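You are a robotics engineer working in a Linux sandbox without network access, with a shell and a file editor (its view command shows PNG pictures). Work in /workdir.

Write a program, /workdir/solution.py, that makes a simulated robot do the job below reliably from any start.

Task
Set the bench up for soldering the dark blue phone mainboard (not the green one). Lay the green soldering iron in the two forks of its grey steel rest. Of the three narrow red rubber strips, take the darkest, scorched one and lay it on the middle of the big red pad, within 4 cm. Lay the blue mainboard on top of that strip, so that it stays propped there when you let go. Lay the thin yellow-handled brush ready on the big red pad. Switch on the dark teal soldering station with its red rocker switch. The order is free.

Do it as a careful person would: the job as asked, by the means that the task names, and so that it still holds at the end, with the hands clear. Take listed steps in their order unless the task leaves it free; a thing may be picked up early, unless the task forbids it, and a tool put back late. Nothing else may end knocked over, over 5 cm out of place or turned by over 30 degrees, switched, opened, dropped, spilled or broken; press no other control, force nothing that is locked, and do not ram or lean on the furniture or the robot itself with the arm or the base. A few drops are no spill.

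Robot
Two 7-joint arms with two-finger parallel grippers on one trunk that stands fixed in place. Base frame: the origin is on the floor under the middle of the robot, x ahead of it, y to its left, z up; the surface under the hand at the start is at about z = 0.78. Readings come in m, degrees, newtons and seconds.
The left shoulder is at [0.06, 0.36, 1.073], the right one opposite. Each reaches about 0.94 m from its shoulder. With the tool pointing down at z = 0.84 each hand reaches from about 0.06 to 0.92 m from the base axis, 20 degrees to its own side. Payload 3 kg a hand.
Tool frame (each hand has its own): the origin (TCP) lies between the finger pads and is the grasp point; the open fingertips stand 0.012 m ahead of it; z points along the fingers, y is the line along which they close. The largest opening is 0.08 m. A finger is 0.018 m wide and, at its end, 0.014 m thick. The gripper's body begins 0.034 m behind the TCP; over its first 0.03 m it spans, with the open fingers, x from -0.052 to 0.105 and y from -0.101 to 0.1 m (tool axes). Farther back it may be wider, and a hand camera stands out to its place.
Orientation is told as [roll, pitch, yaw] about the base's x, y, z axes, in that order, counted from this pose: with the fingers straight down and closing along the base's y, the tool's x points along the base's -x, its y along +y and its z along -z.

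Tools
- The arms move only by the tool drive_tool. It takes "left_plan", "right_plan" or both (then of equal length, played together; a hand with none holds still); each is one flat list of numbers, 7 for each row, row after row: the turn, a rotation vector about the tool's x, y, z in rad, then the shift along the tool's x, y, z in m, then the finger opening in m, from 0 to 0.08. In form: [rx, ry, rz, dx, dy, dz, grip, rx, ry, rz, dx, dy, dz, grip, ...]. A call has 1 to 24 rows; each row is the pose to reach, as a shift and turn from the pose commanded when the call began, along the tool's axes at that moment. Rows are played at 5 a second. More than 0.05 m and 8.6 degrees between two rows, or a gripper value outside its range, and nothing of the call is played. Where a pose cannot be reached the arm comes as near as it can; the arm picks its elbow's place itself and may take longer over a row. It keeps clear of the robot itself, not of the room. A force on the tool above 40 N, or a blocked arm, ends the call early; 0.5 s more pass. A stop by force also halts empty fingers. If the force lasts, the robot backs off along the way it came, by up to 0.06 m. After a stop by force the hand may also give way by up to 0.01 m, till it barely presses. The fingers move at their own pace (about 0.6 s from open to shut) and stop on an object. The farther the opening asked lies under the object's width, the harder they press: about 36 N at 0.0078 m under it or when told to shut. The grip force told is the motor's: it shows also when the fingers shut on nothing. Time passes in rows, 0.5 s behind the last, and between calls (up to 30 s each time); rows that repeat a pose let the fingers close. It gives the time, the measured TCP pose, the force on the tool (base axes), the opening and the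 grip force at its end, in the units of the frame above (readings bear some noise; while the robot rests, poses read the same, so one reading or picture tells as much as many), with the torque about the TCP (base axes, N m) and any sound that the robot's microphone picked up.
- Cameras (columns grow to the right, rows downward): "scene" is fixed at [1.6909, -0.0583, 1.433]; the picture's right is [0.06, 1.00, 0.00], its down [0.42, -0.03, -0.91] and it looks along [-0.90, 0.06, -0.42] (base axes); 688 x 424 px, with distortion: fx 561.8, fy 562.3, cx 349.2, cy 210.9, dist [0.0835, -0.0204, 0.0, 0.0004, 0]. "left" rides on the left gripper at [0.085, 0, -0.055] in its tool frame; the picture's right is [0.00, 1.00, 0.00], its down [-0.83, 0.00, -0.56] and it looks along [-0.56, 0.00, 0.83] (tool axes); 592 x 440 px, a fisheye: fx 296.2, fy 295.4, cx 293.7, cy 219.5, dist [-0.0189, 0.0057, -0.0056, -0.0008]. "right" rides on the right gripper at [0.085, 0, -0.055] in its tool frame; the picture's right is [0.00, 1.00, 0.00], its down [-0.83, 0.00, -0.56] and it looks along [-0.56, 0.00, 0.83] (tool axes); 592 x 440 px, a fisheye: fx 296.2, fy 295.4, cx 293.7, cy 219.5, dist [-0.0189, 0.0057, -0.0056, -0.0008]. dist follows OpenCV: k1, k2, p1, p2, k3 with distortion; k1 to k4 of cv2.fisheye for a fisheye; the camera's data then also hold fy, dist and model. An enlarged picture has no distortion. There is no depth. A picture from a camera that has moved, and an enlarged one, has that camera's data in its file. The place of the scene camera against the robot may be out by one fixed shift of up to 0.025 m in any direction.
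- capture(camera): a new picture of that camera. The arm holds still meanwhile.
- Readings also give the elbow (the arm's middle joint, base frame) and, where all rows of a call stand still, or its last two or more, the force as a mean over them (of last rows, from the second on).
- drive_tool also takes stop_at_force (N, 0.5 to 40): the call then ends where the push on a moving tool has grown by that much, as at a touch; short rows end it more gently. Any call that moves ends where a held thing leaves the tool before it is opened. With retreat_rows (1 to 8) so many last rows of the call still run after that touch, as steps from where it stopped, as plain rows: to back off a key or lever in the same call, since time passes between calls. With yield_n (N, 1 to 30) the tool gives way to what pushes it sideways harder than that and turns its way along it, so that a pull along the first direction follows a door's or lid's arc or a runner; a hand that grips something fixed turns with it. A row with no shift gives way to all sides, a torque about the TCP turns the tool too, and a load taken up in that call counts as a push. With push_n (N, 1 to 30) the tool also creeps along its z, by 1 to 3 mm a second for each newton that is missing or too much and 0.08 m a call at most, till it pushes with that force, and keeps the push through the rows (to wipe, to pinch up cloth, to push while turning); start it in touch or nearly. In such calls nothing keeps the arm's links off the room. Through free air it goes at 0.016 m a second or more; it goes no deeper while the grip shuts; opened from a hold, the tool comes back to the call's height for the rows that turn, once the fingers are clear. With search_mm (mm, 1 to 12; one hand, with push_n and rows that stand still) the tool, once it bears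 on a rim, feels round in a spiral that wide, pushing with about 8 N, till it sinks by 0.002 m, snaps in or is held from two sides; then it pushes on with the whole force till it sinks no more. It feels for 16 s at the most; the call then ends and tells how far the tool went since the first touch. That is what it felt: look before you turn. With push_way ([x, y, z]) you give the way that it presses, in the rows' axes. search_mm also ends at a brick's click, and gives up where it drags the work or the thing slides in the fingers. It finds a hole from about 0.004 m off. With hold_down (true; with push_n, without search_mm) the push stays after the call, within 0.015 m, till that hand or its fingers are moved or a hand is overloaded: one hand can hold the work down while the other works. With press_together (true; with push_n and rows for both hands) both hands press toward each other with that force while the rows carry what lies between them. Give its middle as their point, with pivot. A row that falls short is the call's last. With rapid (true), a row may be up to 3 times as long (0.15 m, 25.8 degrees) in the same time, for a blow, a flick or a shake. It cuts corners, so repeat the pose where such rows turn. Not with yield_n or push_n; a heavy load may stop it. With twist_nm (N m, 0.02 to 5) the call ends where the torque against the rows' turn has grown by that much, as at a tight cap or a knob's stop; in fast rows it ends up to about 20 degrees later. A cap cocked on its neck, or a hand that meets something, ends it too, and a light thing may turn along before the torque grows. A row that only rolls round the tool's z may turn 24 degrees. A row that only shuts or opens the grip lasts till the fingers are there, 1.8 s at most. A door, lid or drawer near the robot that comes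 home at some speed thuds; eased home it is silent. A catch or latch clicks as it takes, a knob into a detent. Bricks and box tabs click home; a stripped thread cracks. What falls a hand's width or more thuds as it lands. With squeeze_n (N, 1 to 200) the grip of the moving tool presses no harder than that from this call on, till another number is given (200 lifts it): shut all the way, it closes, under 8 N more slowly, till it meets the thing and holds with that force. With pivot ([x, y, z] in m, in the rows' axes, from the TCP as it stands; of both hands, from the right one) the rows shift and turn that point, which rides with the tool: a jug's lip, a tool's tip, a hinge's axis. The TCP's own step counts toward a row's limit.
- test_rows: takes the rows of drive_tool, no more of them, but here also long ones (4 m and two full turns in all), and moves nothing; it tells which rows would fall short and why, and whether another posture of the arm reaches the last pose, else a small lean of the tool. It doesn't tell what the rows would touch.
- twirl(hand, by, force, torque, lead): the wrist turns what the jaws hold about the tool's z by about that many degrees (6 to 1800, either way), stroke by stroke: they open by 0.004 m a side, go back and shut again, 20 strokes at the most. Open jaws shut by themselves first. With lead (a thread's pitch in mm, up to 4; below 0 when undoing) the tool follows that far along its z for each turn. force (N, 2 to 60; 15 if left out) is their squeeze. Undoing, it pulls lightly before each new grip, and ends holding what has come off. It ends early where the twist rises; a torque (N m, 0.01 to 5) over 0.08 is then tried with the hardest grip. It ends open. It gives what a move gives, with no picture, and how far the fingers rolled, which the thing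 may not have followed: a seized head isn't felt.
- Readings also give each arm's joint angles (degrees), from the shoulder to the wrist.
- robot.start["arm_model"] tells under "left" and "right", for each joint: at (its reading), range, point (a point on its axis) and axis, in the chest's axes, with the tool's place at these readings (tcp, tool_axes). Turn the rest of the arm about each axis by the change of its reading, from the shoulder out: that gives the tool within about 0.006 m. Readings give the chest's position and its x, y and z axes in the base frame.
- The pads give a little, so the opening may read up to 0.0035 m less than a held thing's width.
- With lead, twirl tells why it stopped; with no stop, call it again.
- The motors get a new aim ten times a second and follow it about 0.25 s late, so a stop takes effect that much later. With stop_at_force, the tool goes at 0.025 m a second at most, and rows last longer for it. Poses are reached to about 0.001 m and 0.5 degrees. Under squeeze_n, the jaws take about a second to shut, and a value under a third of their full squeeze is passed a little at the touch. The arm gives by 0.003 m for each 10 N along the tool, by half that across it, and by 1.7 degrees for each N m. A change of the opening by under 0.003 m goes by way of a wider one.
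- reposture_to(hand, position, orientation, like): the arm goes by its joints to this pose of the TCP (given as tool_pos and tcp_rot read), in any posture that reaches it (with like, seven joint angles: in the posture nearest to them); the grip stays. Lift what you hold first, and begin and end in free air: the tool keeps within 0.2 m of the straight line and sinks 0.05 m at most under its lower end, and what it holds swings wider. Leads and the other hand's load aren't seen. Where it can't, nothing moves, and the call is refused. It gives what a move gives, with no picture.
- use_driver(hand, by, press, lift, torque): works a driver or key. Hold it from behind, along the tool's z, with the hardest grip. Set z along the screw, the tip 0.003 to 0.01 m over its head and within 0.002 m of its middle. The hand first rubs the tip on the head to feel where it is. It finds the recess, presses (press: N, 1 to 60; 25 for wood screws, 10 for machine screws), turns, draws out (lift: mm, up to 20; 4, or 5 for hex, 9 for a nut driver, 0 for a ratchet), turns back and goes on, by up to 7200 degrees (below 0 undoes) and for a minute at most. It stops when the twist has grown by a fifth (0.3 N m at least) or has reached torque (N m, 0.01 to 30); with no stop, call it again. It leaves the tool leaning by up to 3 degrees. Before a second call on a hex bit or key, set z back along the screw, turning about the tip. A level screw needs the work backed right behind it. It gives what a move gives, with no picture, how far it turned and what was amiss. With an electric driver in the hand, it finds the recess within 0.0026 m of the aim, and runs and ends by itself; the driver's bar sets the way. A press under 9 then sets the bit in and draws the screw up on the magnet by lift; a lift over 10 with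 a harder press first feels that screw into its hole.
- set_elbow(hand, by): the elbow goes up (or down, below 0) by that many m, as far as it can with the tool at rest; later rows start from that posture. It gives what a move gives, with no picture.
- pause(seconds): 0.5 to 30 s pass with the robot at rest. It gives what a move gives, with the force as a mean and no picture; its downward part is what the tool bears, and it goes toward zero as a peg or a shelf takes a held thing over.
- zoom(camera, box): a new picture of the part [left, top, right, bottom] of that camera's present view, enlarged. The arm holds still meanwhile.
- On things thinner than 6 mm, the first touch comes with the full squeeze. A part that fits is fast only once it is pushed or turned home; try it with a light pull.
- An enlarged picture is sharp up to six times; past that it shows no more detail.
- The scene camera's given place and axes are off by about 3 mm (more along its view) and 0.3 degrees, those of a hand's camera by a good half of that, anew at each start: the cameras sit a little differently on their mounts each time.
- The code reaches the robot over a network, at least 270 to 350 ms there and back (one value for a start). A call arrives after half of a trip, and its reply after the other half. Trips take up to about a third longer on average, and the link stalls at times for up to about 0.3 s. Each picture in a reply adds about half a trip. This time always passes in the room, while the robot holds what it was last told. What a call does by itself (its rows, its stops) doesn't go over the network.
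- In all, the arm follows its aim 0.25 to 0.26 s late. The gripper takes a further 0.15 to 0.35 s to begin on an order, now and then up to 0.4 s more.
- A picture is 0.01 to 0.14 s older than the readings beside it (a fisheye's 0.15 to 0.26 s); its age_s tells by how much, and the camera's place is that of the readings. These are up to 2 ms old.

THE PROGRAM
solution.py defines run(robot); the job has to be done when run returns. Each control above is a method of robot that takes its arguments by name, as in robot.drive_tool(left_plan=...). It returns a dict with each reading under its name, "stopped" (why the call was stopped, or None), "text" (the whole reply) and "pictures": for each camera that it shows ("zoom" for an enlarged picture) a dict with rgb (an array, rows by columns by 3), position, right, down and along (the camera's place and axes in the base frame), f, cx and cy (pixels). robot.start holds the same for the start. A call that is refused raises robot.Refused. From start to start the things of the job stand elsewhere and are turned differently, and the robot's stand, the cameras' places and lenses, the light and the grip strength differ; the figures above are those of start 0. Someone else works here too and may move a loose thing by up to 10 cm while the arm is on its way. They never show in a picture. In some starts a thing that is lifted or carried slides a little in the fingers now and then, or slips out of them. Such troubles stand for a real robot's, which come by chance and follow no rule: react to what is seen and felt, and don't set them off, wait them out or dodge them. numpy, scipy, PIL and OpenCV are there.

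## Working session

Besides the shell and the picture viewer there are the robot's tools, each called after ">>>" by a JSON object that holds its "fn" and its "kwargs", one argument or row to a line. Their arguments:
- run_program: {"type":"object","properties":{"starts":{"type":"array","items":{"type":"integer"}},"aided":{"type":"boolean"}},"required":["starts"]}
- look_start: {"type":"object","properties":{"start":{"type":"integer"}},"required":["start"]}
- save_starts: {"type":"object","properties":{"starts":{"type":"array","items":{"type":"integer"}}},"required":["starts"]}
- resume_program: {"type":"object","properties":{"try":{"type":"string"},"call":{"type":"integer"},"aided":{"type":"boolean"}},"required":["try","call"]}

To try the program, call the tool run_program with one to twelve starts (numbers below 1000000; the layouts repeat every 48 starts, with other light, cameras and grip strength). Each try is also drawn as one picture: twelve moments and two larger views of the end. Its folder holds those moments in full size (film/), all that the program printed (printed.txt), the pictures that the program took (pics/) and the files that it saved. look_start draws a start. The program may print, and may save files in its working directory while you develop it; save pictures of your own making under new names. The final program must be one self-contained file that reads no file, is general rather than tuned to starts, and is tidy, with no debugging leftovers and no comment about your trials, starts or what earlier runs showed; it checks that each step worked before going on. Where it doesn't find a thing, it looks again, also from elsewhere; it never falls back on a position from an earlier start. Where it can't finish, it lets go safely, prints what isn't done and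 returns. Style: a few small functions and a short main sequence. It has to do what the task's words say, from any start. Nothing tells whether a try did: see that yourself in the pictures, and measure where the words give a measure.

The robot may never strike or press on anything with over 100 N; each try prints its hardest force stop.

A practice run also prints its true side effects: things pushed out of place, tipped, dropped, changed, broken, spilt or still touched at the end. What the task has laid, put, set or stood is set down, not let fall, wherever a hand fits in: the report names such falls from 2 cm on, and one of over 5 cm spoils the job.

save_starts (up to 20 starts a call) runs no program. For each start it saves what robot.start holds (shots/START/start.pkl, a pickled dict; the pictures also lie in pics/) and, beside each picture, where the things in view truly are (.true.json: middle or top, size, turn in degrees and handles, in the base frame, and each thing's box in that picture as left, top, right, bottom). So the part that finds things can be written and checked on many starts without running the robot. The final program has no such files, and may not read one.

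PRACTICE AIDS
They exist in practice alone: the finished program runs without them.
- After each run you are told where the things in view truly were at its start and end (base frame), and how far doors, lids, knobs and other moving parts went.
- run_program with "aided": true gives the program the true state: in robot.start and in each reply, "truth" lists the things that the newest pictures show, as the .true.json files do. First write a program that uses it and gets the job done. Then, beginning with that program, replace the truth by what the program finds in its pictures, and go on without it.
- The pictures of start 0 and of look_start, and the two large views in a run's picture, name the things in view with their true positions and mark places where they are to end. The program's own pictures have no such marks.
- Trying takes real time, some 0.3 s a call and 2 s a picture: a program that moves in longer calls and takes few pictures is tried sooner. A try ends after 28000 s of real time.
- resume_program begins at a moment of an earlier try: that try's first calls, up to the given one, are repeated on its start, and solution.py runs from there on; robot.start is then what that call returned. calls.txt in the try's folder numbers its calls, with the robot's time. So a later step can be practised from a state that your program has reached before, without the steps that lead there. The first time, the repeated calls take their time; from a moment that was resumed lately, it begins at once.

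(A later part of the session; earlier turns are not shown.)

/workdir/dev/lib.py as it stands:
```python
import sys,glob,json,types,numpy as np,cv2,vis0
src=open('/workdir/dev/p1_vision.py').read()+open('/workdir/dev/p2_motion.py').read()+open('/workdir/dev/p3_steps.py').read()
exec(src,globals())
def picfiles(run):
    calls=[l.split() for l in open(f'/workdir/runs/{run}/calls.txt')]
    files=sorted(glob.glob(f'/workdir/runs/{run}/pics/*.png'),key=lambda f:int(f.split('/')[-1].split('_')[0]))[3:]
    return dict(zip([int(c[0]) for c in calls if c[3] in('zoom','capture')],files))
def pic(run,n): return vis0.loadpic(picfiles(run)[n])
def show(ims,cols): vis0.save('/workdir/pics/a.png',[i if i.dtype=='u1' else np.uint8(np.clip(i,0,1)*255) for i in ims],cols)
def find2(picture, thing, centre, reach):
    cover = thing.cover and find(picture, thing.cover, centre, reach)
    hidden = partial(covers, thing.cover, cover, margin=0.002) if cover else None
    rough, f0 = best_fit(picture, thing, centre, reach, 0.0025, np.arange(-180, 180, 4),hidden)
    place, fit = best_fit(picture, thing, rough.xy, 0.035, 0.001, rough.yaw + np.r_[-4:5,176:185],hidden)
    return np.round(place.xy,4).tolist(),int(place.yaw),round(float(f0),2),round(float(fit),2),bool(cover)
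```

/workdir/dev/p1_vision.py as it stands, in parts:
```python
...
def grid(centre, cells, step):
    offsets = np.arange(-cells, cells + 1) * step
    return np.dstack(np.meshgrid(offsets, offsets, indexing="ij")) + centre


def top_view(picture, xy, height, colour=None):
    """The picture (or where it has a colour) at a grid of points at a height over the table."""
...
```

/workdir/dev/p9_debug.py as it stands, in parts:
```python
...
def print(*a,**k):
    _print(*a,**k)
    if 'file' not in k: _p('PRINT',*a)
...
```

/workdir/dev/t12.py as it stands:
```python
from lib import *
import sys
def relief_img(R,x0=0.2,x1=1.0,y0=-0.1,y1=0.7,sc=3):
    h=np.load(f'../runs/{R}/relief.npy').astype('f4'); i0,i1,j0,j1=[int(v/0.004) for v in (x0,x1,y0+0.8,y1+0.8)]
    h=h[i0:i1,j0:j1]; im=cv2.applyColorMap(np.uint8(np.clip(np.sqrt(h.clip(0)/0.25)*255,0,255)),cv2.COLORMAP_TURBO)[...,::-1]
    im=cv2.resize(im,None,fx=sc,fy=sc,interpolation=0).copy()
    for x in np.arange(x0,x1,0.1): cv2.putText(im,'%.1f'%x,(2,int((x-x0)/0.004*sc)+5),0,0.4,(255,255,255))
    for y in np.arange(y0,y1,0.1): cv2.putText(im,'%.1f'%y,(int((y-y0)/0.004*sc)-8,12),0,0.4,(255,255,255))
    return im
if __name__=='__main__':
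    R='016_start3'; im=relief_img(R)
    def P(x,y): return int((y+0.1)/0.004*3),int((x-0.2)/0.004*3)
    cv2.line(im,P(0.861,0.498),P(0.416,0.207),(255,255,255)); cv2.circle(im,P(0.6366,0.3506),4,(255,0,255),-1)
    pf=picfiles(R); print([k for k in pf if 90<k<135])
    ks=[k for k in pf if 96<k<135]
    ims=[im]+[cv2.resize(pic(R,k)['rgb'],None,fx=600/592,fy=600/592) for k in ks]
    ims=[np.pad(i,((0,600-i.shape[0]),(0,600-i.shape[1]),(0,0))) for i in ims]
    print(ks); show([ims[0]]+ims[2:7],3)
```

>>> {"fn": "run_program", "kwargs": {
  "starts": [11,3,9,2,4,6,10,15],
  "aided": true
}}

```text
start 11: the program ran to its end; ended at 480 s after 182 calls; force stops 0; side effects: none; picture: runs/018_start11/film.png
truly, at the start (base frame, m): soldering iron middle [0.271, -0.047, 0.795], turned -101.0 degrees; iron rest top [0.297, -0.205, 0.804], turned -90.0 degrees; scorched rubber block middle [0.359, 0.145, 0.787], turned 0.0 degrees; red soldering pad middle [0.322, 0.02, 0.785], turned -92.0 degrees; blue phone mainboard middle [0.375, 0.092, 0.79], turned -178.0 degrees; yellow flux brush middle [0.69, 0.472, 0.784], turned -1.0 degrees; soldering station switch middle [0.556, -0.168, 0.83], turned to -12.0 degrees (shut -12.0, open 12.0); flux jar lid middle [0.55, 0.14, 0.801], turned -90.0 degrees; flux jar middle [0.55, 0.14, 0.791], turned -90.0 degrees; large shield can middle [0.455, 0.109, 0.784], turned -75.0 degrees; camera bracket middle [0.456, 0.151, 0.784], turned -92.0 degrees; square lithium cell middle [0.453, 0.068, 0.785], turned -70.0 degrees; solder mask jar lid middle [0.66, 0.185, 0.805], turned -90.0 degrees; white earbud middle [0.42, 0.069, 0.791], turned -102.0 degrees; earbud cell middle [0.425, 0.104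, 0.785], turned -101.0 degrees; taped sensor middle [0.425, 0.092, 0.785], turned -94.0 degrees
truly, at the end (base frame, m): soldering iron middle [0.295, -0.191, 0.811], turned -90.0 degrees; iron rest top [0.297, -0.205, 0.804], turned -90.0 degrees; scorched rubber block middle [0.293, 0.031, 0.792], turned 70.0 degrees; red soldering pad middle [0.322, 0.02, 0.785], turned -92.0 degrees; blue phone mainboard middle [0.291, 0.03, 0.798], turned 160.0 degrees; yellow flux brush middle [0.329, 0.086, 0.792], turned -22.0 degrees; soldering station switch middle [0.556, -0.168, 0.83], turned to 12.0 degrees (shut -12.0, open 12.0); earpiece speaker middle [0.407, 0.056, 0.789], turned -67.0 degrees; white earbud middle [0.42, 0.069, 0.791], turned -102.0 degrees; tiny screw middle [0.377, 0.008, 0.789], turned -120.0 degrees; plastic pry stick middle [0.427, 0.043, 0.79], turned -28.0 degrees; opened neckband module middle [0.428, 0.016, 0.791], turned -57.0 degrees; key flex strip middle [0.358, 0.003, 0.788], turned -42.0 degrees; silicone work mat middle [0.364, 0.034, 0.784], turned -92.0 degrees; curved tweezers middle [0.362, -0.019, 0.792], turned -56.0 degrees; tweezers arm middle [0.361, -0.027, 0.793], turned to -0.0 degrees (shut 0.0, open 5.0)
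truly, parts that move: soldering station switch turns from -12 (shut) to 12 (open) degrees: -12 at the start, -12 to 12 on the way, 12 at the end; temperature dial turns from 0 (shut) to 240 (open) degrees: 120 at the start, 120 to 120 on the way, 120 at the end; right mat lid turns from 0 (shut) to 130 (open) degrees: -0 at the start, -0 to -0 on the way, -0 at the end; middle mat lid turns from 0 (shut) to 130 (open) degrees: -0 at the start, -0 to -0 on the way, -0 at the end; left mat lid turns from 0 (shut) to 130 (open) degrees: -0 at the start, -0 to -0 on the way, -0 at the end; curing box lid turns from 0 (shut) to 100 (open) degrees: -0 at the start, -0 to -0 on the way, -0 at the end; tweezers arm turns from 0 (shut) to 5 (open) degrees: -0 at the start, -0 to -0 on the way, -0 at the end; charger switch turns from -12 (shut) to 12 (open) degrees: -12 at the start, -12 to -12 on the way, -12 at the end
brush_on_pad: the fingers did not close well on the yellow brush
The bench is set up.

start 3: the program ran to its end; ended at 808 s after 299 calls; force stops 0; side effects: none; picture: runs/018_start3/film.png
truly, at the start (base frame, m): soldering iron middle [0.321, 0.053, 0.795], turned -101.0 degrees; iron rest top [0.347, -0.105, 0.804], turned -90.0 degrees; scorched rubber block middle [0.409, 0.245, 0.787], turned 0.0 degrees; red soldering pad middle [0.372, 0.12, 0.785], turned -92.0 degrees; blue phone mainboard middle [0.396, 0.2, 0.79], turned 91.0 degrees; yellow flux brush middle [0.835, 0.531, 0.784], turned -51.0 degrees; soldering station switch middle [0.606, -0.068, 0.83], turned to -12.0 degrees (shut -12.0, open 12.0); tan supply lead middle [0.415, 0.428, 0.845]; white supply lead middle [0.401, 0.43, 0.844]; beige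 supply lead middle [0.409, 0.438, 0.84]; red supply lead middle [0.388, 0.44, 0.832]; charger switch middle [0.54, 0.625, 0.987], turned to -12.0 degrees (shut -12.0, open 12.0); black jack adapter middle [0.492, 0.364, 0.783], turned -98.0 degrees; broken display piece middle [0.498, 0.325, 0.781], turned 0.0 degrees; earbud case lid middle [0.368, 0.466, 0.823], turned to -0.0 degrees (shut 0.0, open 105.0); long rubber block middle [0.417, 0.275, 0.787], turned 0.0 degrees
truly, at the end (base frame, m): soldering iron middle [0.346, -0.092, 0.811], turned -91.0 degrees; iron rest top [0.347, -0.105, 0.804], turned -90.0 degrees; scorched rubber block middle [0.362, 0.245, 0.787], turned -1.0 degrees; red soldering pad middle [0.372, 0.12, 0.785], turned -92.0 degrees; blue phone mainboard middle [0.323, 0.175, 0.79], turned 89.0 degrees; yellow flux brush middle [0.362, 0.137, 0.792], turned 48.0 degrees; soldering station switch middle [0.606, -0.068, 0.83], turned to -12.0 degrees (shut -12.0, open 12.0); tweezers arm middle [0.411, 0.073, 0.793], turned to -0.0 degrees (shut 0.0, open 5.0); tiny screw middle [0.388, 0.046, 0.789], turned -101.0 degrees; tin heat shield middle [0.392, 0.073, 0.788], turned -90.0 degrees; curved tweezers middle [0.412, 0.081, 0.792], turned -56.0 degrees; tiny screw middle [0.372, 0.02, 0.789], turned -11.0 degrees; glue crumb middle [0.416, 0.058, 0.789], turned -90.0 degrees; key flex strip middle [0.409, 0.103, 0.788], turned -42.0 degrees; flat file middle [0.412, -0.002, 0.789], turned -83.0 degrees; small lithium cell middle [0.441, 0.069, 0.79], turned -140.0 degrees
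truly, parts that move: soldering station switch turns from -12 (shut) to 12 (open) degrees: -12 at the start, -12 to -12 on the way, -12 at the end; charger switch turns from -12 (shut) to 12 (open) degrees: -12 at the start, -12 to -12 on the way, -12 at the end; earbud case lid turns from 0 (shut) to 105 (open) degrees: -0 at the start, -0 to -0 on the way, -0 at the end; temperature dial turns from 0 (shut) to 240 (open) degrees: 120 at the start, 120 to 120 on the way, 120 at the end; curing box lid turns from 0 (shut) to 100 (open) degrees: -0 at the start, -0 to -0 on the way, -0 at the end; right mat lid turns from 0 (shut) to 130 (open) degrees: -0 at the start, -0 to -0 on the way, -0 at the end; middle mat lid turns from 0 (shut) to 130 (open) degrees: -0 at the start, -0 to -0 on the way, -0 at the end; curing box button slides from 0 (shut) to 2 (open) mm: -0 at the start, -0 to -0 on the way, -0 at the end
strip_on_pad: a pose is out of reach
board_on_strip: there is no strip on the middle of the pad
station_on: a pose is out of reach
strip_on_pad: a pose is out of reach
The hand is not clear yet: a pose is out of reach
strip_on_pad: a pose is out of reach
strip_on_pad: a pose is out of reach
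strip_on_pad: a pose is out of reach
strip_on_pad: a pose is out of reach
strip_on_pad: a pose is out of reach
strip_on_pad: a pose is out of reach
strip_on_pad: a pose is out of reach
board_on_strip: there is no strip on the middle of the pad
Not done: strip on pad, board on strip

start 9: the program ran to its end; ended at 345 s after 127 calls; force stops 0; side effects: none; picture: runs/018_start9/film.png
truly, at the start (base frame, m): soldering iron middle [0.321, -0.047, 0.795], turned -101.0 degrees; iron rest top [0.347, -0.205, 0.804], turned -90.0 degrees; scorched rubber block middle [0.409, 0.145, 0.787], turned 0.0 degrees; red soldering pad middle [0.372, 0.02, 0.785], turned -92.0 degrees; blue phone mainboard middle [0.402, 0.091, 0.79], turned 31.0 degrees; yellow flux brush middle [0.838, 0.425, 0.784], turned -74.0 degrees; soldering station switch middle [0.606, -0.168, 0.83], turned to -12.0 degrees (shut -12.0, open 12.0); charger switch middle [0.54, 0.525, 0.987], turned to -12.0 degrees (shut -12.0, open 12.0); curing box lid middle [0.434, -0.271, 0.815], turned to -0.0 degrees (shut 0.0, open 100.0); solder mask jar lid middle [0.71, 0.185, 0.805], turned -90.0 degrees; board brush middle [0.591, 0.289, 0.786], turned -82.0 degrees; temperature dial middle [0.614, -0.117, 0.839], turned to 120.0 degrees (shut 0.0, open 240.0); alcohol dispenser middle [0.72, 0.39, 0.822], turned -85.0 degrees; flux jar lid middle [0.6, 0.14, 0.801], turned -90.0 degrees; red mask brush middle [0.672, 0.3, 0.784], turned -88.0 degrees; soldering iron cord middle [0.498, -0.223, 0.784]
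truly, at the end (base frame, m): soldering iron middle [0.344, -0.192, 0.811], turned -90.0 degrees; iron rest top [0.347, -0.205, 0.804], turned -90.0 degrees; scorched rubber block middle [0.344, 0.022, 0.792], turned -91.0 degrees; red soldering pad middle [0.372, 0.02, 0.785], turned -92.0 degrees; blue phone mainboard middle [0.342, 0.033, 0.798], turned 88.0 degrees; yellow flux brush middle [0.381, 0.085, 0.792], turned -22.0 degrees; soldering station switch middle [0.606, -0.168, 0.83], turned to 12.0 degrees (shut -12.0, open 12.0); earpiece speaker middle [0.457, 0.056, 0.789], turned -67.0 degrees; white earbud middle [0.47, 0.069, 0.791], turned -102.0 degrees; tiny screw middle [0.427, 0.008, 0.789], turned -120.0 degrees; key flex strip middle [0.408, 0.003, 0.788], turned -42.0 degrees; silicone work mat middle [0.415, 0.034, 0.784], turned -92.0 degrees; plastic pry stick middle [0.477, 0.043, 0.79], turned -28.0 degrees; opened neckband module middle [0.478, 0.016, 0.791], turned -57.0 degrees; white ear tip middle [0.482, 0.102, 0.789], turned -87.0 degrees; curved tweezers middle [0.412, -0.018, 0.792], turned -56.0 degrees
truly, parts that move: soldering station switch turns from -12 (shut) to 12 (open) degrees: -12 at the start, -12 to 12 on the way, 12 at the end; charger switch turns from -12 (shut) to 12 (open) degrees: -12 at the start, -12 to -12 on the way, -12 at the end; curing box lid turns from 0 (shut) to 100 (open) degrees: -0 at the start, -0 to -0 on the way, -0 at the end; temperature dial turns from 0 (shut) to 240 (open) degrees: 120 at the start, 120 to 120 on the way, 120 at the end; middle mat lid turns from 0 (shut) to 130 (open) degrees: -0 at the start, -0 to -0 on the way, -0 at the end; right mat lid turns from 0 (shut)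 to 130 (open) degrees: -0 at the start, -0 to -0 on the way, -0 at the end; left mat lid turns from 0 (shut) to 130 (open) degrees: -0 at the start, -0 to -0 on the way, -0 at the end; tweezers arm turns from 0 (shut) to 5 (open) degrees: -0 at the start, -0 to -0 on the way, -0 at the end
The bench is set up.

start 2: the program ran to its end; ended at 354 s after 129 calls; force stops 0; side effects: mask brush was pushed out of place; screw tray was pushed out of place; picture: runs/018_start2/film.png
truly, at the start (base frame, m): soldering iron middle [0.321, -0.047, 0.795], turned -101.0 degrees; iron rest top [0.347, -0.205, 0.804], turned -90.0 degrees; scorched rubber block middle [0.409, 0.145, 0.787], turned 0.0 degrees; red soldering pad middle [0.372, 0.02, 0.785], turned -92.0 degrees; blue phone mainboard middle [0.41, 0.094, 0.79], turned 2.0 degrees; yellow flux brush middle [0.828, 0.335, 0.784], turned -119.0 degrees; soldering station switch middle [0.606, -0.168, 0.83], turned to -12.0 degrees (shut -12.0, open 12.0); flux jar lid middle [0.6, 0.14, 0.801], turned -90.0 degrees; charger switch middle [0.54, 0.525, 0.987], turned to -12.0 degrees (shut -12.0, open 12.0); tan supply lead middle [0.415, 0.328, 0.845]; board brush middle [0.591, 0.289, 0.786], turned -82.0 degrees; white supply lead middle [0.401, 0.33, 0.844]; flux jar middle [0.6, 0.14, 0.791], turned -90.0 degrees; beige supply lead middle [0.409, 0.338, 0.84]; solder mask jar lid middle [0.71, 0.185, 0.805], turned -90.0 degrees; broken display piece middle [0.498, 0.225, 0.781], turned 0.0 degrees
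truly, at the end (base frame, m): soldering iron middle [0.342, -0.189, 0.811], turned -92.0 degrees; iron rest top [0.347, -0.205, 0.804], turned -90.0 degrees; scorched rubber block middle [0.343, 0.025, 0.792], turned -91.0 degrees; red soldering pad middle [0.372, 0.019, 0.785], turned -92.0 degrees; blue phone mainboard middle [0.34, 0.025, 0.798], turned 89.0 degrees; yellow flux brush middle [0.368, 0.097, 0.792], turned -171.0 degrees; soldering station switch middle [0.606, -0.168, 0.83], turned to 11.9 degrees (shut -12.0, open 12.0); long rubber block middle [0.417, 0.175, 0.787], turned 0.0 degrees; white ear tip middle [0.482, 0.102, 0.789], turned -87.0 degrees; earbud cell middle [0.475, 0.104, 0.785], turned -101.0 degrees; white earbud middle [0.47, 0.069, 0.791], turned -102.0 degrees; taped sensor middle [0.475, 0.092, 0.785], turned -94.0 degrees; earpiece speaker middle [0.457, 0.055, 0.789], turned -65.0 degrees; camera bracket middle [0.506, 0.15, 0.784], turned -92.0 degrees; large shield can middle [0.505, 0.108, 0.784], turned -75.0 degrees; charging board middle [0.353, 0.214, 0.781], turned -28.0 degrees
truly, parts that move: soldering station switch turns from -12 (shut) to 12 (open) degrees: -12 at the start, -12 to 12 on the way, 11.9 at the end; charger switch turns from -12 (shut) to 12 (open) degrees: -12 at the start, -12 to -12 on the way, -12 at the end; temperature dial turns from 0 (shut) to 240 (open) degrees: 120 at the start, 120 to 120 on the way, 120 at the end; middle mat lid turns from 0 (shut) to 130 (open) degrees: -0 at the start, -0 to -0 on the way, -0 at the end; right mat lid turns from 0 (shut) to 130 (open) degrees: -0 at the start, -0 to -0 on the way, -0 at the end; left mat lid turns from 0 (shut) to 130 (open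) degrees: -0 at the start, -0 to -0 on the way, -0 at the end; curing box lid turns from 0 (shut) to 100 (open) degrees: -0 at the start, -0 to -0 on the way, -0 at the end; tweezers arm turns from 0 (shut) to 5 (open) degrees: -0 at the start, -0 to -0 on the way, -0 at the end
The bench is set up.

start 4: the program ran to its end; ended at 2268 s after 899 calls; force stops 1, the hardest at 40 N; side effects: screw tray was pushed out of place; alcohol was pushed out of place; mask brush was pushed out of place; picture: runs/018_start4/film.png
truly, at the start (base frame, m): soldering iron middle [0.321, -0.047, 0.795], turned -101.0 degrees; iron rest top [0.347, -0.205, 0.804], turned -90.0 degrees; scorched rubber block middle [0.409, 0.145, 0.787], turned 0.0 degrees; red soldering pad middle [0.372, 0.02, 0.785], turned -92.0 degrees; blue phone mainboard middle [0.376, 0.081, 0.79], turned -4.0 degrees; yellow flux brush middle [0.645, 0.3, 0.784], turned -88.0 degrees; soldering station switch middle [0.606, -0.168, 0.83], turned to -12.0 degrees (shut -12.0, open 12.0); flux jar lid middle [0.6, 0.14, 0.801], turned -90.0 degrees; tan supply lead middle [0.415, 0.328, 0.845]; flux jar middle [0.6, 0.14, 0.791], turned -90.0 degrees; camera bracket middle [0.506, 0.151, 0.784], turned -92.0 degrees; white supply lead middle [0.401, 0.33, 0.844]; fan rotor middle [0.585, -0.43, 0.847], turned to -0.0 degrees (shut 0.0, open 360.0); broken display piece middle [0.498, 0.225, 0.781], turned 0.0 degrees; beige supply lead middle [0.409, 0.338, 0.84]; large shield can middle [0.505, 0.109, 0.784], turned -75.0 degrees
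truly, at the end (base frame, m): soldering iron middle [0.344, -0.19, 0.811], turned -90.0 degrees; iron rest top [0.347, -0.205, 0.804], turned -90.0 degrees; scorched rubber block middle [0.386, 0.034, 0.794], turned -141.0 degrees; red soldering pad middle [0.372, 0.019, 0.785], turned -92.0 degrees; blue phone mainboard middle [0.39, 0.037, 0.801], turned 40.0 degrees; yellow flux brush middle [0.819, 0.226, 0.784], turned -149.0 degrees; soldering station switch middle [0.606, -0.168, 0.83], turned to 11.9 degrees (shut -12.0, open 12.0); solder mask jar lid middle [0.71, 0.185, 0.805], turned -90.0 degrees; red mask brush middle [0.816, 0.214, 0.784], turned -152.0 degrees; solder mask jar middle [0.71, 0.185, 0.793], turned -90.0 degrees; bent spring clip middle [0.832, 0.204, 0.785], turned -144.0 degrees; steel screw tray middle [0.838, 0.189, 0.786], turned -149.0 degrees; solder reel middle [0.69, 0.088, 0.792], turned -170.0 degrees; small black phone middle [0.9, 0.1, 0.784], turned -90.0 degrees; flux jar lid middle [0.6, 0.14, 0.801], turned -90.0 degrees; flux jar middle [0.6, 0.14, 0.791], turned -90.0 degrees
truly, parts that move: soldering station switch turns from -12 (shut) to 12 (open) degrees: -12 at the start, -12 to 12 on the way, 11.9 at the end; fan rotor turns from 0 (shut) to 360 (open) degrees: -0 at the start, -0 to -0 on the way, -0 at the end; temperature dial turns from 0 (shut) to 240 (open) degrees: 120 at the start, 120 to 120 on the way, 120 at the end; middle mat lid turns from 0 (shut) to 130 (open) degrees: -0 at the start, -0 to -0 on the way, -0 at the end; right mat lid turns from 0 (shut) to 130 (open) degrees: -0 at the start, -0 to -0 on the way, -0 at the end; left mat lid turns from 0 (shut) to 130 (open) degrees: -0 at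 the start, -0 to -0 on the way, -0 at the end; curing box lid turns from 0 (shut) to 100 (open) degrees: -0 at the start, -0 to -0 on the way, -0 at the end; tweezers arm turns from 0 (shut) to 5 (open) degrees: -0 at the start, -0 to -0 on the way, -0 at the end
iron_on_rest: stopped in row 7 (left hand): the held thing left the tool; the commanded pose is now the measured one
iron_on_rest: a pose is out of reach
board_on_strip: there is no strip on the middle of the pad
brush_on_pad: the fingers did not close well on the yellow brush
brush_on_pad: a pose is out of reach
brush_on_pad: the fingers did not close well on the yellow brush
brush_on_pad: the fingers did not close well on the yellow brush
brush_on_pad: the fingers did not close well on the yellow brush
brush_on_pad: the fingers did not close well on the yellow brush
brush_on_pad: the fingers did not close well on the yellow brush
brush_on_pad: the fingers did not close well on the yellow brush
board_on_strip: stopped in row 9 (left hand): the held thing left the tool; the commanded pose is now the measured one
board_on_strip: stopped in row 6 (left hand): the held thing left the tool; the commanded pose is now the measured one
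board_on_strip: stopped in row 5 (left hand): the held thing left the tool; the commanded pose is now the measured one
brush_on_pad: the fingers did not close well on the yellow brush
brush_on_pad: the fingers did not close well on the yellow brush
brush_on_pad: the fingers did not close well on the yellow brush
brush_on_pad: the fingers did not close well on the yellow brush
brush_on_pad: the fingers did not close well on the yellow brush
brush_on_pad: the fingers did not close well on the yellow brush
brush_on_pad: the fingers did not close well on the yellow brush
brush_on_pad: the fingers did not close well on the yellow brush
brush_on_pad: the fingers did not close well on the yellow brush
brush_on_pad: the fingers did not close well on the yellow brush
brush_on_pad: the fingers did not close well on the yellow brush
brush_on_pad: the fingers did not close well on the yellow brush
brush_on_pad: the fingers did not close well on the yellow brush
brush_on_pad: the fingers did not close well on the yellow brush
brush_on_pad: the fingers did not close well on the yellow brush
brush_on_pad: the fingers did not close well on the yellow brush
Not done: brush on pad

start 6: the program ran to its end; ended at 850 s after 292 calls; force stops 0; side effects: none; picture: runs/018_start6/film.png
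truly, at the start (base frame, m): soldering iron middle [0.321, -0.047, 0.795], turned -101.0 degrees; iron rest top [0.347, -0.205, 0.804], turned -90.0 degrees; scorched rubber block middle [0.409, 0.145, 0.787], turned 0.0 degrees; red soldering pad middle [0.372, 0.02, 0.785], turned -92.0 degrees; blue phone mainboard middle [0.369, 0.105, 0.79], turned -7.0 degrees; yellow flux brush middle [0.772, 0.119, 0.784], turned 78.0 degrees; soldering station switch middle [0.606, -0.168, 0.83], turned to -12.0 degrees (shut -12.0, open 12.0); fan rotor middle [0.585, -0.43, 0.847], turned to -0.0 degrees (shut 0.0, open 360.0); fume fan middle [0.57, -0.43, 0.842], turned -90.0 degrees; curing box cord middle [0.607, -0.339, 0.792]; fume fan switch middle [0.545, -0.465, 0.796], turned to -12.0 degrees (shut -12.0, open 12.0); fume fan cord middle [0.671, -0.427, 0.799]; solder mask jar lid middle [0.71, 0.185, 0.805], turned -90.0 degrees; flux jar lid middle [0.6, 0.14, 0.801], turned -90.0 degrees; fume fan plug middle [0.757, -0.425, 0.81], turned -90.0 degrees; curing box button middle [0.417, -0.352, 0.811], slid to -0.0 (shut 0.0, open 0.002)
truly, at the end (base frame, m): soldering iron middle [0.346, -0.19, 0.811], turned -91.0 degrees; iron rest top [0.347, -0.205, 0.804], turned -90.0 degrees; scorched rubber block middle [0.361, 0.045, 0.792], turned 20.0 degrees; red soldering pad middle [0.372, 0.02, 0.785], turned -92.0 degrees; blue phone mainboard middle [0.365, 0.048, 0.798], turned 19.0 degrees; yellow flux brush middle [0.376, 0.094, 0.792], turned 9.0 degrees; soldering station switch middle [0.606, -0.168, 0.83], turned to 12.0 degrees (shut -12.0, open 12.0); key flex strip middle [0.409, 0.003, 0.788], turned -42.0 degrees; silicone work mat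 middle [0.415, 0.034, 0.784], turned -92.0 degrees; tin heat shield middle [0.392, -0.027, 0.788], turned -90.0 degrees; tiny screw middle [0.427, 0.008, 0.789], turned -120.0 degrees; tweezers arm middle [0.411, -0.027, 0.793], turned to -0.0 degrees (shut 0.0, open 5.0); curved tweezers middle [0.412, -0.019, 0.792], turned -55.0 degrees; long rubber block middle [0.417, 0.175, 0.787], turned 0.0 degrees; earpiece speaker middle [0.457, 0.056, 0.789], turned -66.0 degrees; white earbud middle [0.47, 0.069, 0.791], turned -102.0 degrees
truly, parts that move: soldering station switch turns from -12 (shut) to 12 (open) degrees: -12 at the start, -12 to 12 on the way, 12 at the end; fan rotor turns from 0 (shut) to 360 (open) degrees: -0 at the start, -0 to -0 on the way, -0 at the end; fume fan switch turns from -12 (shut) to 12 (open) degrees: -12 at the start, -12 to -12 on the way, -12 at the end; curing box button slides from 0 (shut) to 2 (open) mm: -0 at the start, -0 to -0 on the way, -0 at the end; charger switch turns from -12 (shut) to 12 (open) degrees: -12 at the start, -12 to -12 on the way, -12 at the end; temperature dial turns from 0 (shut) to 240 (open) degrees: 120 at the start, 120 to 120 on the way, 120 at the end; middle mat lid turns from 0 (shut) to 130 (open) degrees: -0 at the start, -0 to -0 on the way, -0 at the end; right mat lid turns from 0 (shut) to 130 (open) degrees: -0 at the start, -0 to -0 on the way, -0 at the end
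iron_on_rest: the iron's rest is nowhere to be seen
strip_on_pad: stopped in row 19 (left hand): the held thing left the tool; the commanded pose is now the measured one
iron_on_rest: a pose is out of reach
iron_on_rest: the iron's rest is nowhere to be seen
Not done: iron on rest

start 10: the program ran to its end; ended at 362 s after 136 calls; force stops 0; side effects: none; picture: runs/018_start10/film.png
truly, at the start (base frame, m): soldering iron middle [0.371, -0.097, 0.795], turned -101.0 degrees; iron rest top [0.397, -0.255, 0.804], turned -90.0 degrees; scorched rubber block middle [0.459, 0.095, 0.787], turned 0.0 degrees; red soldering pad middle [0.422, -0.03, 0.785], turned -92.0 degrees; blue phone mainboard middle [0.424, 0.045, 0.79], turned -107.0 degrees; yellow flux brush middle [0.696, 0.166, 0.784], turned -87.0 degrees; soldering station switch middle [0.656, -0.218, 0.83], turned to -12.0 degrees (shut -12.0, open 12.0); earbud cell middle [0.525, 0.054, 0.785], turned -101.0 degrees; white earbud middle [0.52, 0.019, 0.791], turned -102.0 degrees; camera bracket middle [0.556, 0.101, 0.784], turned -92.0 degrees; taped sensor middle [0.525, 0.042, 0.785], turned -94.0 degrees; long rubber block middle [0.467, 0.125, 0.787], turned 0.0 degrees; large shield can middle [0.555, 0.059, 0.784], turned -75.0 degrees; tan supply lead middle [0.465, 0.278, 0.845]; earpiece speaker middle [0.507, 0.006, 0.789], turned -66.0 degrees; square lithium cell middle [0.553, 0.018, 0.785], turned -70.0 degrees
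truly, at the end (base frame, m): soldering iron middle [0.395, -0.242, 0.811], turned -90.0 degrees; iron rest top [0.397, -0.256, 0.804], turned -90.0 degrees; scorched rubber block middle [0.392, -0.042, 0.792], turned -81.0 degrees; red soldering pad middle [0.423, -0.031, 0.785], turned -92.0 degrees; blue phone mainboard middle [0.388, -0.042, 0.798], turned 101.0 degrees; yellow flux brush middle [0.425, 0.021, 0.792], turned -31.0 degrees; soldering station switch middle [0.656, -0.218, 0.83], turned to 12.0 degrees (shut -12.0, open 12.0); tiny screw middle [0.477, -0.043, 0.789], turned -120.0 degrees; opened neckband module middle [0.529, -0.035, 0.791], turned -57.0 degrees; earpiece speaker middle [0.507, 0.006, 0.789], turned -66.0 degrees; white earbud middle [0.52, 0.019, 0.791], turned -102.0 degrees; plastic pry stick middle [0.527, -0.007, 0.79], turned -28.0 degrees; key flex strip middle [0.459, -0.048, 0.788], turned -42.0 degrees; curved tweezers middle [0.463, -0.069, 0.792], turned -55.0 degrees; tweezers arm middle [0.462, -0.077, 0.793], turned to -0.0 degrees (shut 0.0, open 5.0); silicone work mat middle [0.464, -0.016, 0.784], turned -92.0 degrees
truly, parts that move: soldering station switch turns from -12 (shut) to 12 (open) degrees: -12 at the start, -12 to 12 on the way, 12 at the end; tweezers arm turns from 0 (shut) to 5 (open) degrees: -0 at the start, -0 to -0 on the way, -0 at the end; middle mat lid turns from 0 (shut) to 130 (open) degrees: -0 at the start, -0 to -0 on the way, -0 at the end; temperature dial turns from 0 (shut) to 240 (open) degrees: 120 at the start, 120 to 120 on the way, 120 at the end; right mat lid turns from 0 (shut) to 130 (open) degrees: -0 at the start, -0 to -0 on the way, -0 at the end; earbud case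 lid turns from 0 (shut) to 105 (open) degrees: -0 at the start, -0 to -0 on the way, -0 at the end; charger switch turns from -12 (shut) to 12 (open) degrees: -12 at the start, -12 to -12 on the way, -12 at the end; curing box lid turns from 0 (shut) to 100 (open) degrees: -0 at the start, -0 to -0 on the way, -0 at the end
The bench is set up.

start 15: the program ran to its end; ended at 338 s after 131 calls; force stops 0; side effects: none; picture: runs/018_start15/film.png
truly, at the start (base frame, m): soldering iron middle [0.321, -0.047, 0.795], turned -101.0 degrees; iron rest top [0.347, -0.205, 0.804], turned -90.0 degrees; scorched rubber block middle [0.409, 0.145, 0.787], turned 0.0 degrees; red soldering pad middle [0.372, 0.02, 0.785], turned -92.0 degrees; blue phone mainboard middle [0.422, 0.085, 0.79], turned 167.0 degrees; yellow flux brush middle [0.637, 0.266, 0.784], turned -98.0 degrees; soldering station switch middle [0.606, -0.168, 0.83], turned to -12.0 degrees (shut -12.0, open 12.0); curing box lid middle [0.434, -0.271, 0.815], turned to -0.0 degrees (shut 0.0, open 100.0); temperature dial middle [0.614, -0.117, 0.839], turned to 120.0 degrees (shut 0.0, open 240.0); fan rotor middle [0.585, -0.43, 0.847], turned to -0.0 degrees (shut 0.0, open 360.0); curing box button middle [0.417, -0.352, 0.811], slid to -0.0 (shut 0.0, open 0.002); flux jar lid middle [0.6, 0.14, 0.801], turned -90.0 degrees; soldering iron cord middle [0.498, -0.223, 0.784]; solder mask jar lid middle [0.71, 0.185, 0.805], turned -90.0 degrees; UV curing box middle [0.435, -0.289, 0.795], turned -90.0 degrees; paper warranty label middle [0.45, -0.181, 0.783], its own corners [[0.442, -0.161, 0.784], [0.439, -0.2, 0.78], [0.459, -0.202, 0.78], [0.462, -0.162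, 0.784]], 100% lying open
truly, at the end (base frame, m): soldering iron middle [0.345, -0.19, 0.811], turned -90.0 degrees; iron rest top [0.347, -0.206, 0.804], turned -90.0 degrees; scorched rubber block middle [0.342, 0.027, 0.792], turned 78.0 degrees; red soldering pad middle [0.372, 0.018, 0.785], turned -92.0 degrees; blue phone mainboard middle [0.341, 0.025, 0.798], turned 168.0 degrees; yellow flux brush middle [0.372, 0.097, 0.792], turned -171.0 degrees; soldering station switch middle [0.606, -0.168, 0.83], turned to 11.9 degrees (shut -12.0, open 12.0); long rubber block middle [0.417, 0.175, 0.787], turned 0.0 degrees; white ear tip middle [0.482, 0.102, 0.789], turned -87.0 degrees; earbud cell middle [0.475, 0.104, 0.785], turned -100.0 degrees; white earbud middle [0.47, 0.069, 0.791], turned -102.0 degrees; taped sensor middle [0.475, 0.092, 0.785], turned -94.0 degrees; earpiece speaker middle [0.457, 0.055, 0.789], turned -65.0 degrees; camera bracket middle [0.506, 0.15, 0.784], turned -92.0 degrees; large shield can middle [0.505, 0.108, 0.784], turned -75.0 degrees; plastic pry stick middle [0.477, 0.043, 0.79], turned -28.0 degrees
truly, parts that move: soldering station switch turns from -12 (shut) to 12 (open) degrees: -12 at the start, -12 to 12 on the way, 11.9 at the end; curing box lid turns from 0 (shut) to 100 (open) degrees: -0 at the start, -0 to -0 on the way, -0 at the end; temperature dial turns from 0 (shut) to 240 (open) degrees: 120 at the start, 120 to 120 on the way, 120 at the end; fan rotor turns from 0 (shut) to 360 (open) degrees: -0 at the start, -0 to -0 on the way, -0 at the end; curing box button slides from 0 (shut) to 2 (open) mm: -0 at the start, -0 to -0 on the way, -0 at the end; heating plate dial turns from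 0 (shut) to 240 (open) degrees: 0 at the start, 0 to 0 on the way, 0 at the end; right mat lid turns from 0 (shut) to 130 (open) degrees: -0 at the start, -0 to -0 on the way, -0 at the end; middle mat lid turns from 0 (shut) to 130 (open) degrees: -0 at the start, -0 to -0 on the way, -0 at the end
The bench is set up.
```

```bash
cd /workdir; echo ---2; grep -v "  fit\|  plan" runs/018_start2/log.txt | cut -c1-200 | grep -A7 "CARRY.*brush"; echo ---4;  grep -v "  fit\|  plan" runs/018_start4/log.txt | sed 's/; the commanded pose is now the measured one//; s/stopped in row//' | cut -c1-210 | sed -n '2,52p' | grep -v "jaws 0\.\|PRINT"
```

```text
---2
 253.1 #98 CARRY left yellow brush 2.16 ((-0.024, 0.0), 0, 0, -30, 0, 0.007) [0.839, 0.355, 0.792, -149.0, 0.0] [0.395, 0.101, 0.8, -171.0, 0.0]
 272.1 #101 touch [0.8387, 0.3562, 0.7925, -149.0, 0.1] off [-0.4, 0.7, 0.5]
 275.7 #102 jaws 0 0.0062
 277.2 #103 jaws 0 0.0057
 291.0 #107 touch [0.3943, 0.1016, 0.8002, -170.9, 0.0] off [-0.3, 0.4, 0.2]
 293.6 #109 jaws 0.0156 0.0156
 323.4 #120 !! [0.6188, -0.1683, 0.8456] [0.1, -0.1, -1.0] 0.0 stopped in row 10 (left hand): the force on the tool changed by as much as was asked; the commanded pose now lies on the row's line, as f
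 323.4 #120 touch [0.6188, -0.1683, 0.8456, -1.0, -0.1] off [1.8, -0.1, 0.6]
---4
  78.5 #29 CARRY left soldering iron 8.58 ((0.02, 0.0), 0, 0, 0, 0, 0.012) [0.312, -0.081, 0.8, -102.0, 0.0] [0.347, -0.225, 0.816, -90.0, 0.0]
  91.2 #33 touch [0.3138, -0.0814, 0.8002, -102.0, 0.0] off [1.5, -0.3, 0.2]
  93.1 #34 jaws 0 0.0113
  94.6 #35 jaws 0 0.0107
  96.8 #36 !! [0.3227, -0.1235, 0.8473] [-0.4, 0.0, -98.6] 0.0  7 (left hand): the held thing left the tool None [] [32.1, 24.2, 28.4, 126.6, -20.0, 33.7, -23.4]
 108.6 #42 CARRY left soldering iron 8.72 ((0.0, 0.0), 0, 0, 0, 0, 0.012) [0.314, -0.062, 0.8, -101.0, 0.0] [0.347, -0.204, 0.816, -90.0, 0.0]
 118.3 #45 touch [0.3138, -0.063, 0.8003, -101.2, 0.0] off [-0.4, -1.0, 0.3]
 119.8 #46 jaws 0 0.0114
 121.2 #47 jaws 0 0.0111
 128.7 #50 touch [0.3484, -0.204, 0.8165, -90.1, -0.1] off [1.9, 0.0, 0.5]
 149.6 #58 !! [0.0607, -0.1227, 1.0979] [-0.1, 20.0, -178.5] 0.0798 None None [('left hand out of reach, approached as far as the arm can', 'row 15 (row 15: the arm would meet the other arm; short by 0.006 m an
 167.5 #66 CARRY left blue mainboard 2.62 ((0.007, 0.0), 180, 0, 0, 0, 0.044) [0.383, 0.082, 0.8, -184.0, 0.0] [0.325, 0.083, 0.8, -92.0, 0.0]
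 178.7 #69 touch [0.3834, 0.082, 0.8, -183.8, 0.1] off [0.4, -0.0, 0.0]
 181.2 #70 jaws 0 0.0423
 182.6 #71 jaws 0 0.0419
 190.4 #74 touch [0.325, 0.0832, 0.8011, -92.1, -0.2] off [0.3, 0.0, 1.1]
 206.3 #83 CARRY left blue mainboard 1.88 ((0.004, 0.0), 180, 0, 0, 0, 0.044) [0.323, 0.08, 0.8, -92.0, 0.0] [0.324, 0.08, 0.8, -92.0, 0.0]
 216.7 #86 touch [0.3225, 0.0796, 0.8002, -91.8, -0.1] off [-0.1, -0.1, 0.2]
 218.2 #87 jaws 0 0.0429
 219.6 #88 jaws 0 0.0421
 225.5 #91 touch [0.3244, 0.0798, 0.8003, -91.9, -0.1] off [0.3, -0.4, 0.3]
 242.4 #100 CARRY left blue mainboard 1.88 ((0.004, 0.0), 180, 0, 0, 0, 0.044) [0.322, 0.079, 0.8, -91.0, 0.0] [0.323, 0.08, 0.8, -92.0, 0.0]
 254.2 #103 touch [0.3204, 0.0786, 0.8001, -91.1, -0.1] off [-1.6, -0.2, 0.1]
 256.9 #104 jaws 0 0.0422
 258.3 #105 jaws 0 0.0421
 264.2 #108 touch [0.3228, 0.0795, 0.8003, -92.2, -0.1] off [-0.3, -0.2, 0.3]
 281.8 #117 CARRY left blue mainboard 1.89 ((0.004, 0.0), 180, 0, 0, 0, 0.044) [0.321, 0.082, 0.8, -91.0, 0.0] [0.324, 0.08, 0.8, -92.0, 0.0]
 293.8 #120 touch [0.3205, 0.0818, 0.8002, -91.1, 0.2] off [-0.9, -0.2, 0.2]
 295.5 #121 jaws 0 0.0424
 296.9 #122 jaws 0 0.0419
 302.9 #125 touch [0.3245, 0.0795, 0.8011, -91.7, -0.1] off [0.4, -0.2, 1.1]
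 320.5 #134 CARRY left blue mainboard 1.88 ((0.004, 0.0), 180, 0, 0, 0, 0.044) [0.322, 0.078, 0.8, -91.0, 0.0] [0.324, 0.08, 0.8, -92.0, 0.0]
 333.0 #137 touch [0.3224, 0.0786, 0.8005, -90.9, 0.1] off [0.3, 0.1, 0.5]
 334.5 #138 jaws 0 0.0427
 336.0 #139 jaws 0 0.0416
 341.8 #142 touch [0.3238, 0.0793, 0.8012, -92.0, 0.0] off [-0.3, -0.9, 1.2]
 358.9 #151 CARRY left blue mainboard 1.89 ((0.004, 0.0), 180, 0, 0, 0, 0.044) [0.321, 0.079, 0.8, -90.0, 0.0] [0.324, 0.08, 0.8, -92.0, 0.0]
 370.7 #154 touch [0.3211, 0.0793, 0.8001, -89.9, 0.1] off [-0.2, 0.0, 0.1]
 373.4 #155 jaws 0 0.0422
 374.8 #156 jaws 0 0.0422
 380.6 #159 touch [0.324, 0.0791, 0.8012, -91.9, 0.0] off [-0.1, -0.6, 1.2]
 397.7 #168 CARRY left blue mainboard 1.88 ((0.004, 0.0), 180, 0, 0, 0, 0.044) [0.322, 0.079, 0.8, -91.0, 0.0] [0.324, 0.079, 0.8, -92.0, 0.0]
```

```bash
cd /workdir && grep "  fit\|  plan" runs/018_start4/log.txt | awk '$1>128 && $1<210' | cut -c1-135; echo; grep -v "  fit\|  plan" runs/018_start4/log.txt | sed 's/; the commanded pose is now the measured one//; s/stopped in row//' | grep -v "jaws 0\.\|PRINT" | awk '$1>400' | cut -c1-170 | grep -A14 -m1 "CARRY.*brush"; cd dev; python - <<'E'
from t12 import *
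ims=[]
for R,k,P in (('018_start2',98,(0.839,0.355,0.395,0.101)),('018_start4',None,None)):
    if k is None: k=int([l for l in open(f'../runs/{R}/log.txt') if 'CARRY' in l and 'brush' in l][0].split()[1][1:])
    im=relief_img(R,0.5,1.0,0.05,0.55,4)[:500,:500]; ims.append(im)
    p=pic(R,k); xy=grid(np.array([0.75,0.30]),250,0.001); ims.append(np.uint8(top_view(p,xy,0.004)[0][:500,:500]*255))
    f=sorted(glob.glob(f'../runs/{R}/film/*')); print([x[-9:] for x in f]); ims.append(np.pad(cv2.imread(f[-1])[:,100:600,::-1],((0,100),(0,0),(0,0))))
show(ims,3)
E
```

```text
 136.2 #55   fit soldering iron zoom [0.343, -0.201] -90 0.72  err [-1.0, 2.0] truth [[0.344, -0.19, 0.811], -90.0, 45]
 136.2 #55   fit iron's rest zoom [0.348, -0.204] -91 0.50 M err [1.0, 1.0] truth [[0.347, -0.205, 0.8], 0.0, 0]
 141.0 #57   fit soldering iron wide [0.3425, -0.201] -90 0.71  err [-1.5, 2.0] truth [[0.344, -0.19, 0.811], -90.0, 45]
 141.0 #57   fit iron's rest wide [0.0455, -0.2895] 10 0.57 M err [-301.5, -84.5] truth [[0.347, -0.205, 0.8], 0.0, 0]
 157.3 #62   fit soldering iron zoom [0.343, -0.197] -90 0.72  err [-1.0, 6.0] truth [[0.344, -0.19, 0.811], -90.0, 45]
 157.3 #62   fit iron's rest zoom [0.348, -0.204] 89 0.56 M err [1.0, 1.0] truth [[0.347, -0.205, 0.8], 0.0, 0]
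 157.3 #62   fit soldering iron zoom [0.3434, -0.197] -90 0.72  err [-0.6, 6.0] truth [[0.344, -0.19, 0.811], -90.0, 45]
 163.8 #64   fit big red pad zoom [0.3715, 0.0185] -92 0.76  err [-0.5, -1.5] truth [[0.372, 0.02, 0.785], -92.0, 0]
 167.5 #66   fit blue mainboard zoom [0.376, 0.0825] -4 0.71  err [0.0, 2.5] truth [[0.376, 0.08, 0.79], -4.0, 0]
 167.5 #66   fit scorched strip zoom [0.409, 0.1435] -2 0.85 M err [0.0, -1.5] truth [[0.409, 0.145, 0.787], 0.0, 0]
 167.5 #66   fit blue mainboard zoom [0.376, 0.0825] -4 0.71  err [0.0, 2.5] truth [[0.376, 0.08, 0.79], -4.0, 0]
 167.5 #66   plan scorched strip 5.84 ((0.024, 0.0), 0, 0, 0, 0, 0.027)
 167.5 #66   plan scorched strip 1.51 ((0.016, 0.0), 180, 0, 0, 0, 0.027)
 167.5 #66   plan blue mainboard 2.62 ((0.007, 0.0), 180, 0, 0, 0, 0.044)
 198.5 #79   fit big red pad zoom [0.371, 0.0185] -92 0.76  err [-1.0, -1.5] truth [[0.372, 0.02, 0.785], -92.0, 0]
 202.4 #81   fit blue mainboard zoom [0.324, 0.077] 88 0.72  err [0.0, 2.0] truth [[0.324, 0.075, 0.79], 89.0, 0]
 202.4 #81   fit scorched strip zoom [0.408, 0.144] -2 0.84 M err [-1.0, -1.0] truth [[0.409, 0.145, 0.787], 0.0, 0]
 206.3 #83   fit blue mainboard zoom [0.3225, 0.0757] 88 0.71  err [-1.5, 0.7] truth [[0.324, 0.075, 0.79], 89.0, 0]
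 206.3 #83   plan scorched strip 4.07 ((0.016, 0.0), 180, 0, 0, 0, 0.027)
 206.3 #83   plan scorched strip 1.40 ((0.02, 0.0), 0, 0, 0, 0, 0.027)
 206.3 #83   plan blue mainboard 1.88 ((0.004, 0.0), 180, 0, 0, 0, 0.044)

 493.9 #214 CARRY left yellow brush 2.81 ((0.012, 0.0), 0, 12, 0, 0.012, 0.007) [0.657, 0.289, 0.794, -88.0, 12.0] [0.344, 0.009, 0.802, -122.0, 12.0]
 510.6 #218 touch [0.6582, 0.2896, 0.794, -88.0, 11.7] off [0.8, 0.2, 0.4]
 512.1 #219 jaws 0 0.0296
 513.5 #220 jaws 0 0.0144
 552.8 #239 CARRY left yellow brush 2.29 ((-0.024, 0.0), 180, -12, 0, -0.012, 0.007) [0.663, 0.326, 0.794, 91.0, -12.0] [0.388, 0.067, 0.802, 48.0, -12.0]
 571.5 #242 !! [0.6629, 0.3272, 0.8556] [0.0, -11.6, 90.3] 0.0418 None None [('left hand out of reach, approached as far as the arm can', 'row 1 (row 1: joint 1, 7 at its
 605.6 #258 CARRY left yellow brush 2.39 ((0.024, 0.0), 0, 12, 0, 0.012, 0.007) [0.664, 0.277, 0.794, -89.0, 12.0] [0.392, 0.07, 0.802, 48.0, 12.0]
 626.9 #262 touch [0.6623, 0.2763, 0.7938, -89.0, 12.2] off [-1.6, -0.9, 0.2]
 633.2 #263 jaws 0 0.0139
 634.7 #264 jaws 0 0.0128
 675.4 #283 CARRY left yellow brush 2.29 ((0.012, 0.0), 0, 12, 0, 0.012, 0.007) [0.668, 0.291, 0.794, -88.0, 12.0] [0.344, 0.012, 0.802, -122.0, 12.0]
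 693.5 #287 touch [0.6681, 0.2909, 0.794, -88.0, 12.1] off [0.2, -0.0, 0.4]
 699.7 #288 jaws 0 0.0151
 701.2 #289 jaws 0 0.0144
 740.6 #308 CARRY left yellow brush 2.33 ((0.024, 0.0), 0, 12, 0, 0.012, 0.007) [0.676, 0.279, 0.794, -88.0, 12.0] [0.392, 0.071, 0.802, 48.0, 12.0]
['00_0s.png', '1_20s.png', '2_58s.png', '3_81s.png', '_101s.png', '_120s.png', '_141s.png', '_169s.png', '_201s.png', '_246s.png', '_305s.png', '_354s.png']
['00_0s.png', '1_73s.png', '_126s.png', '_202s.png', '_316s.png', '_490s.png', '_794s.png', '_995s.png', '1230s.png', '1528s.png', '1881s.png', '2268s.png']
```

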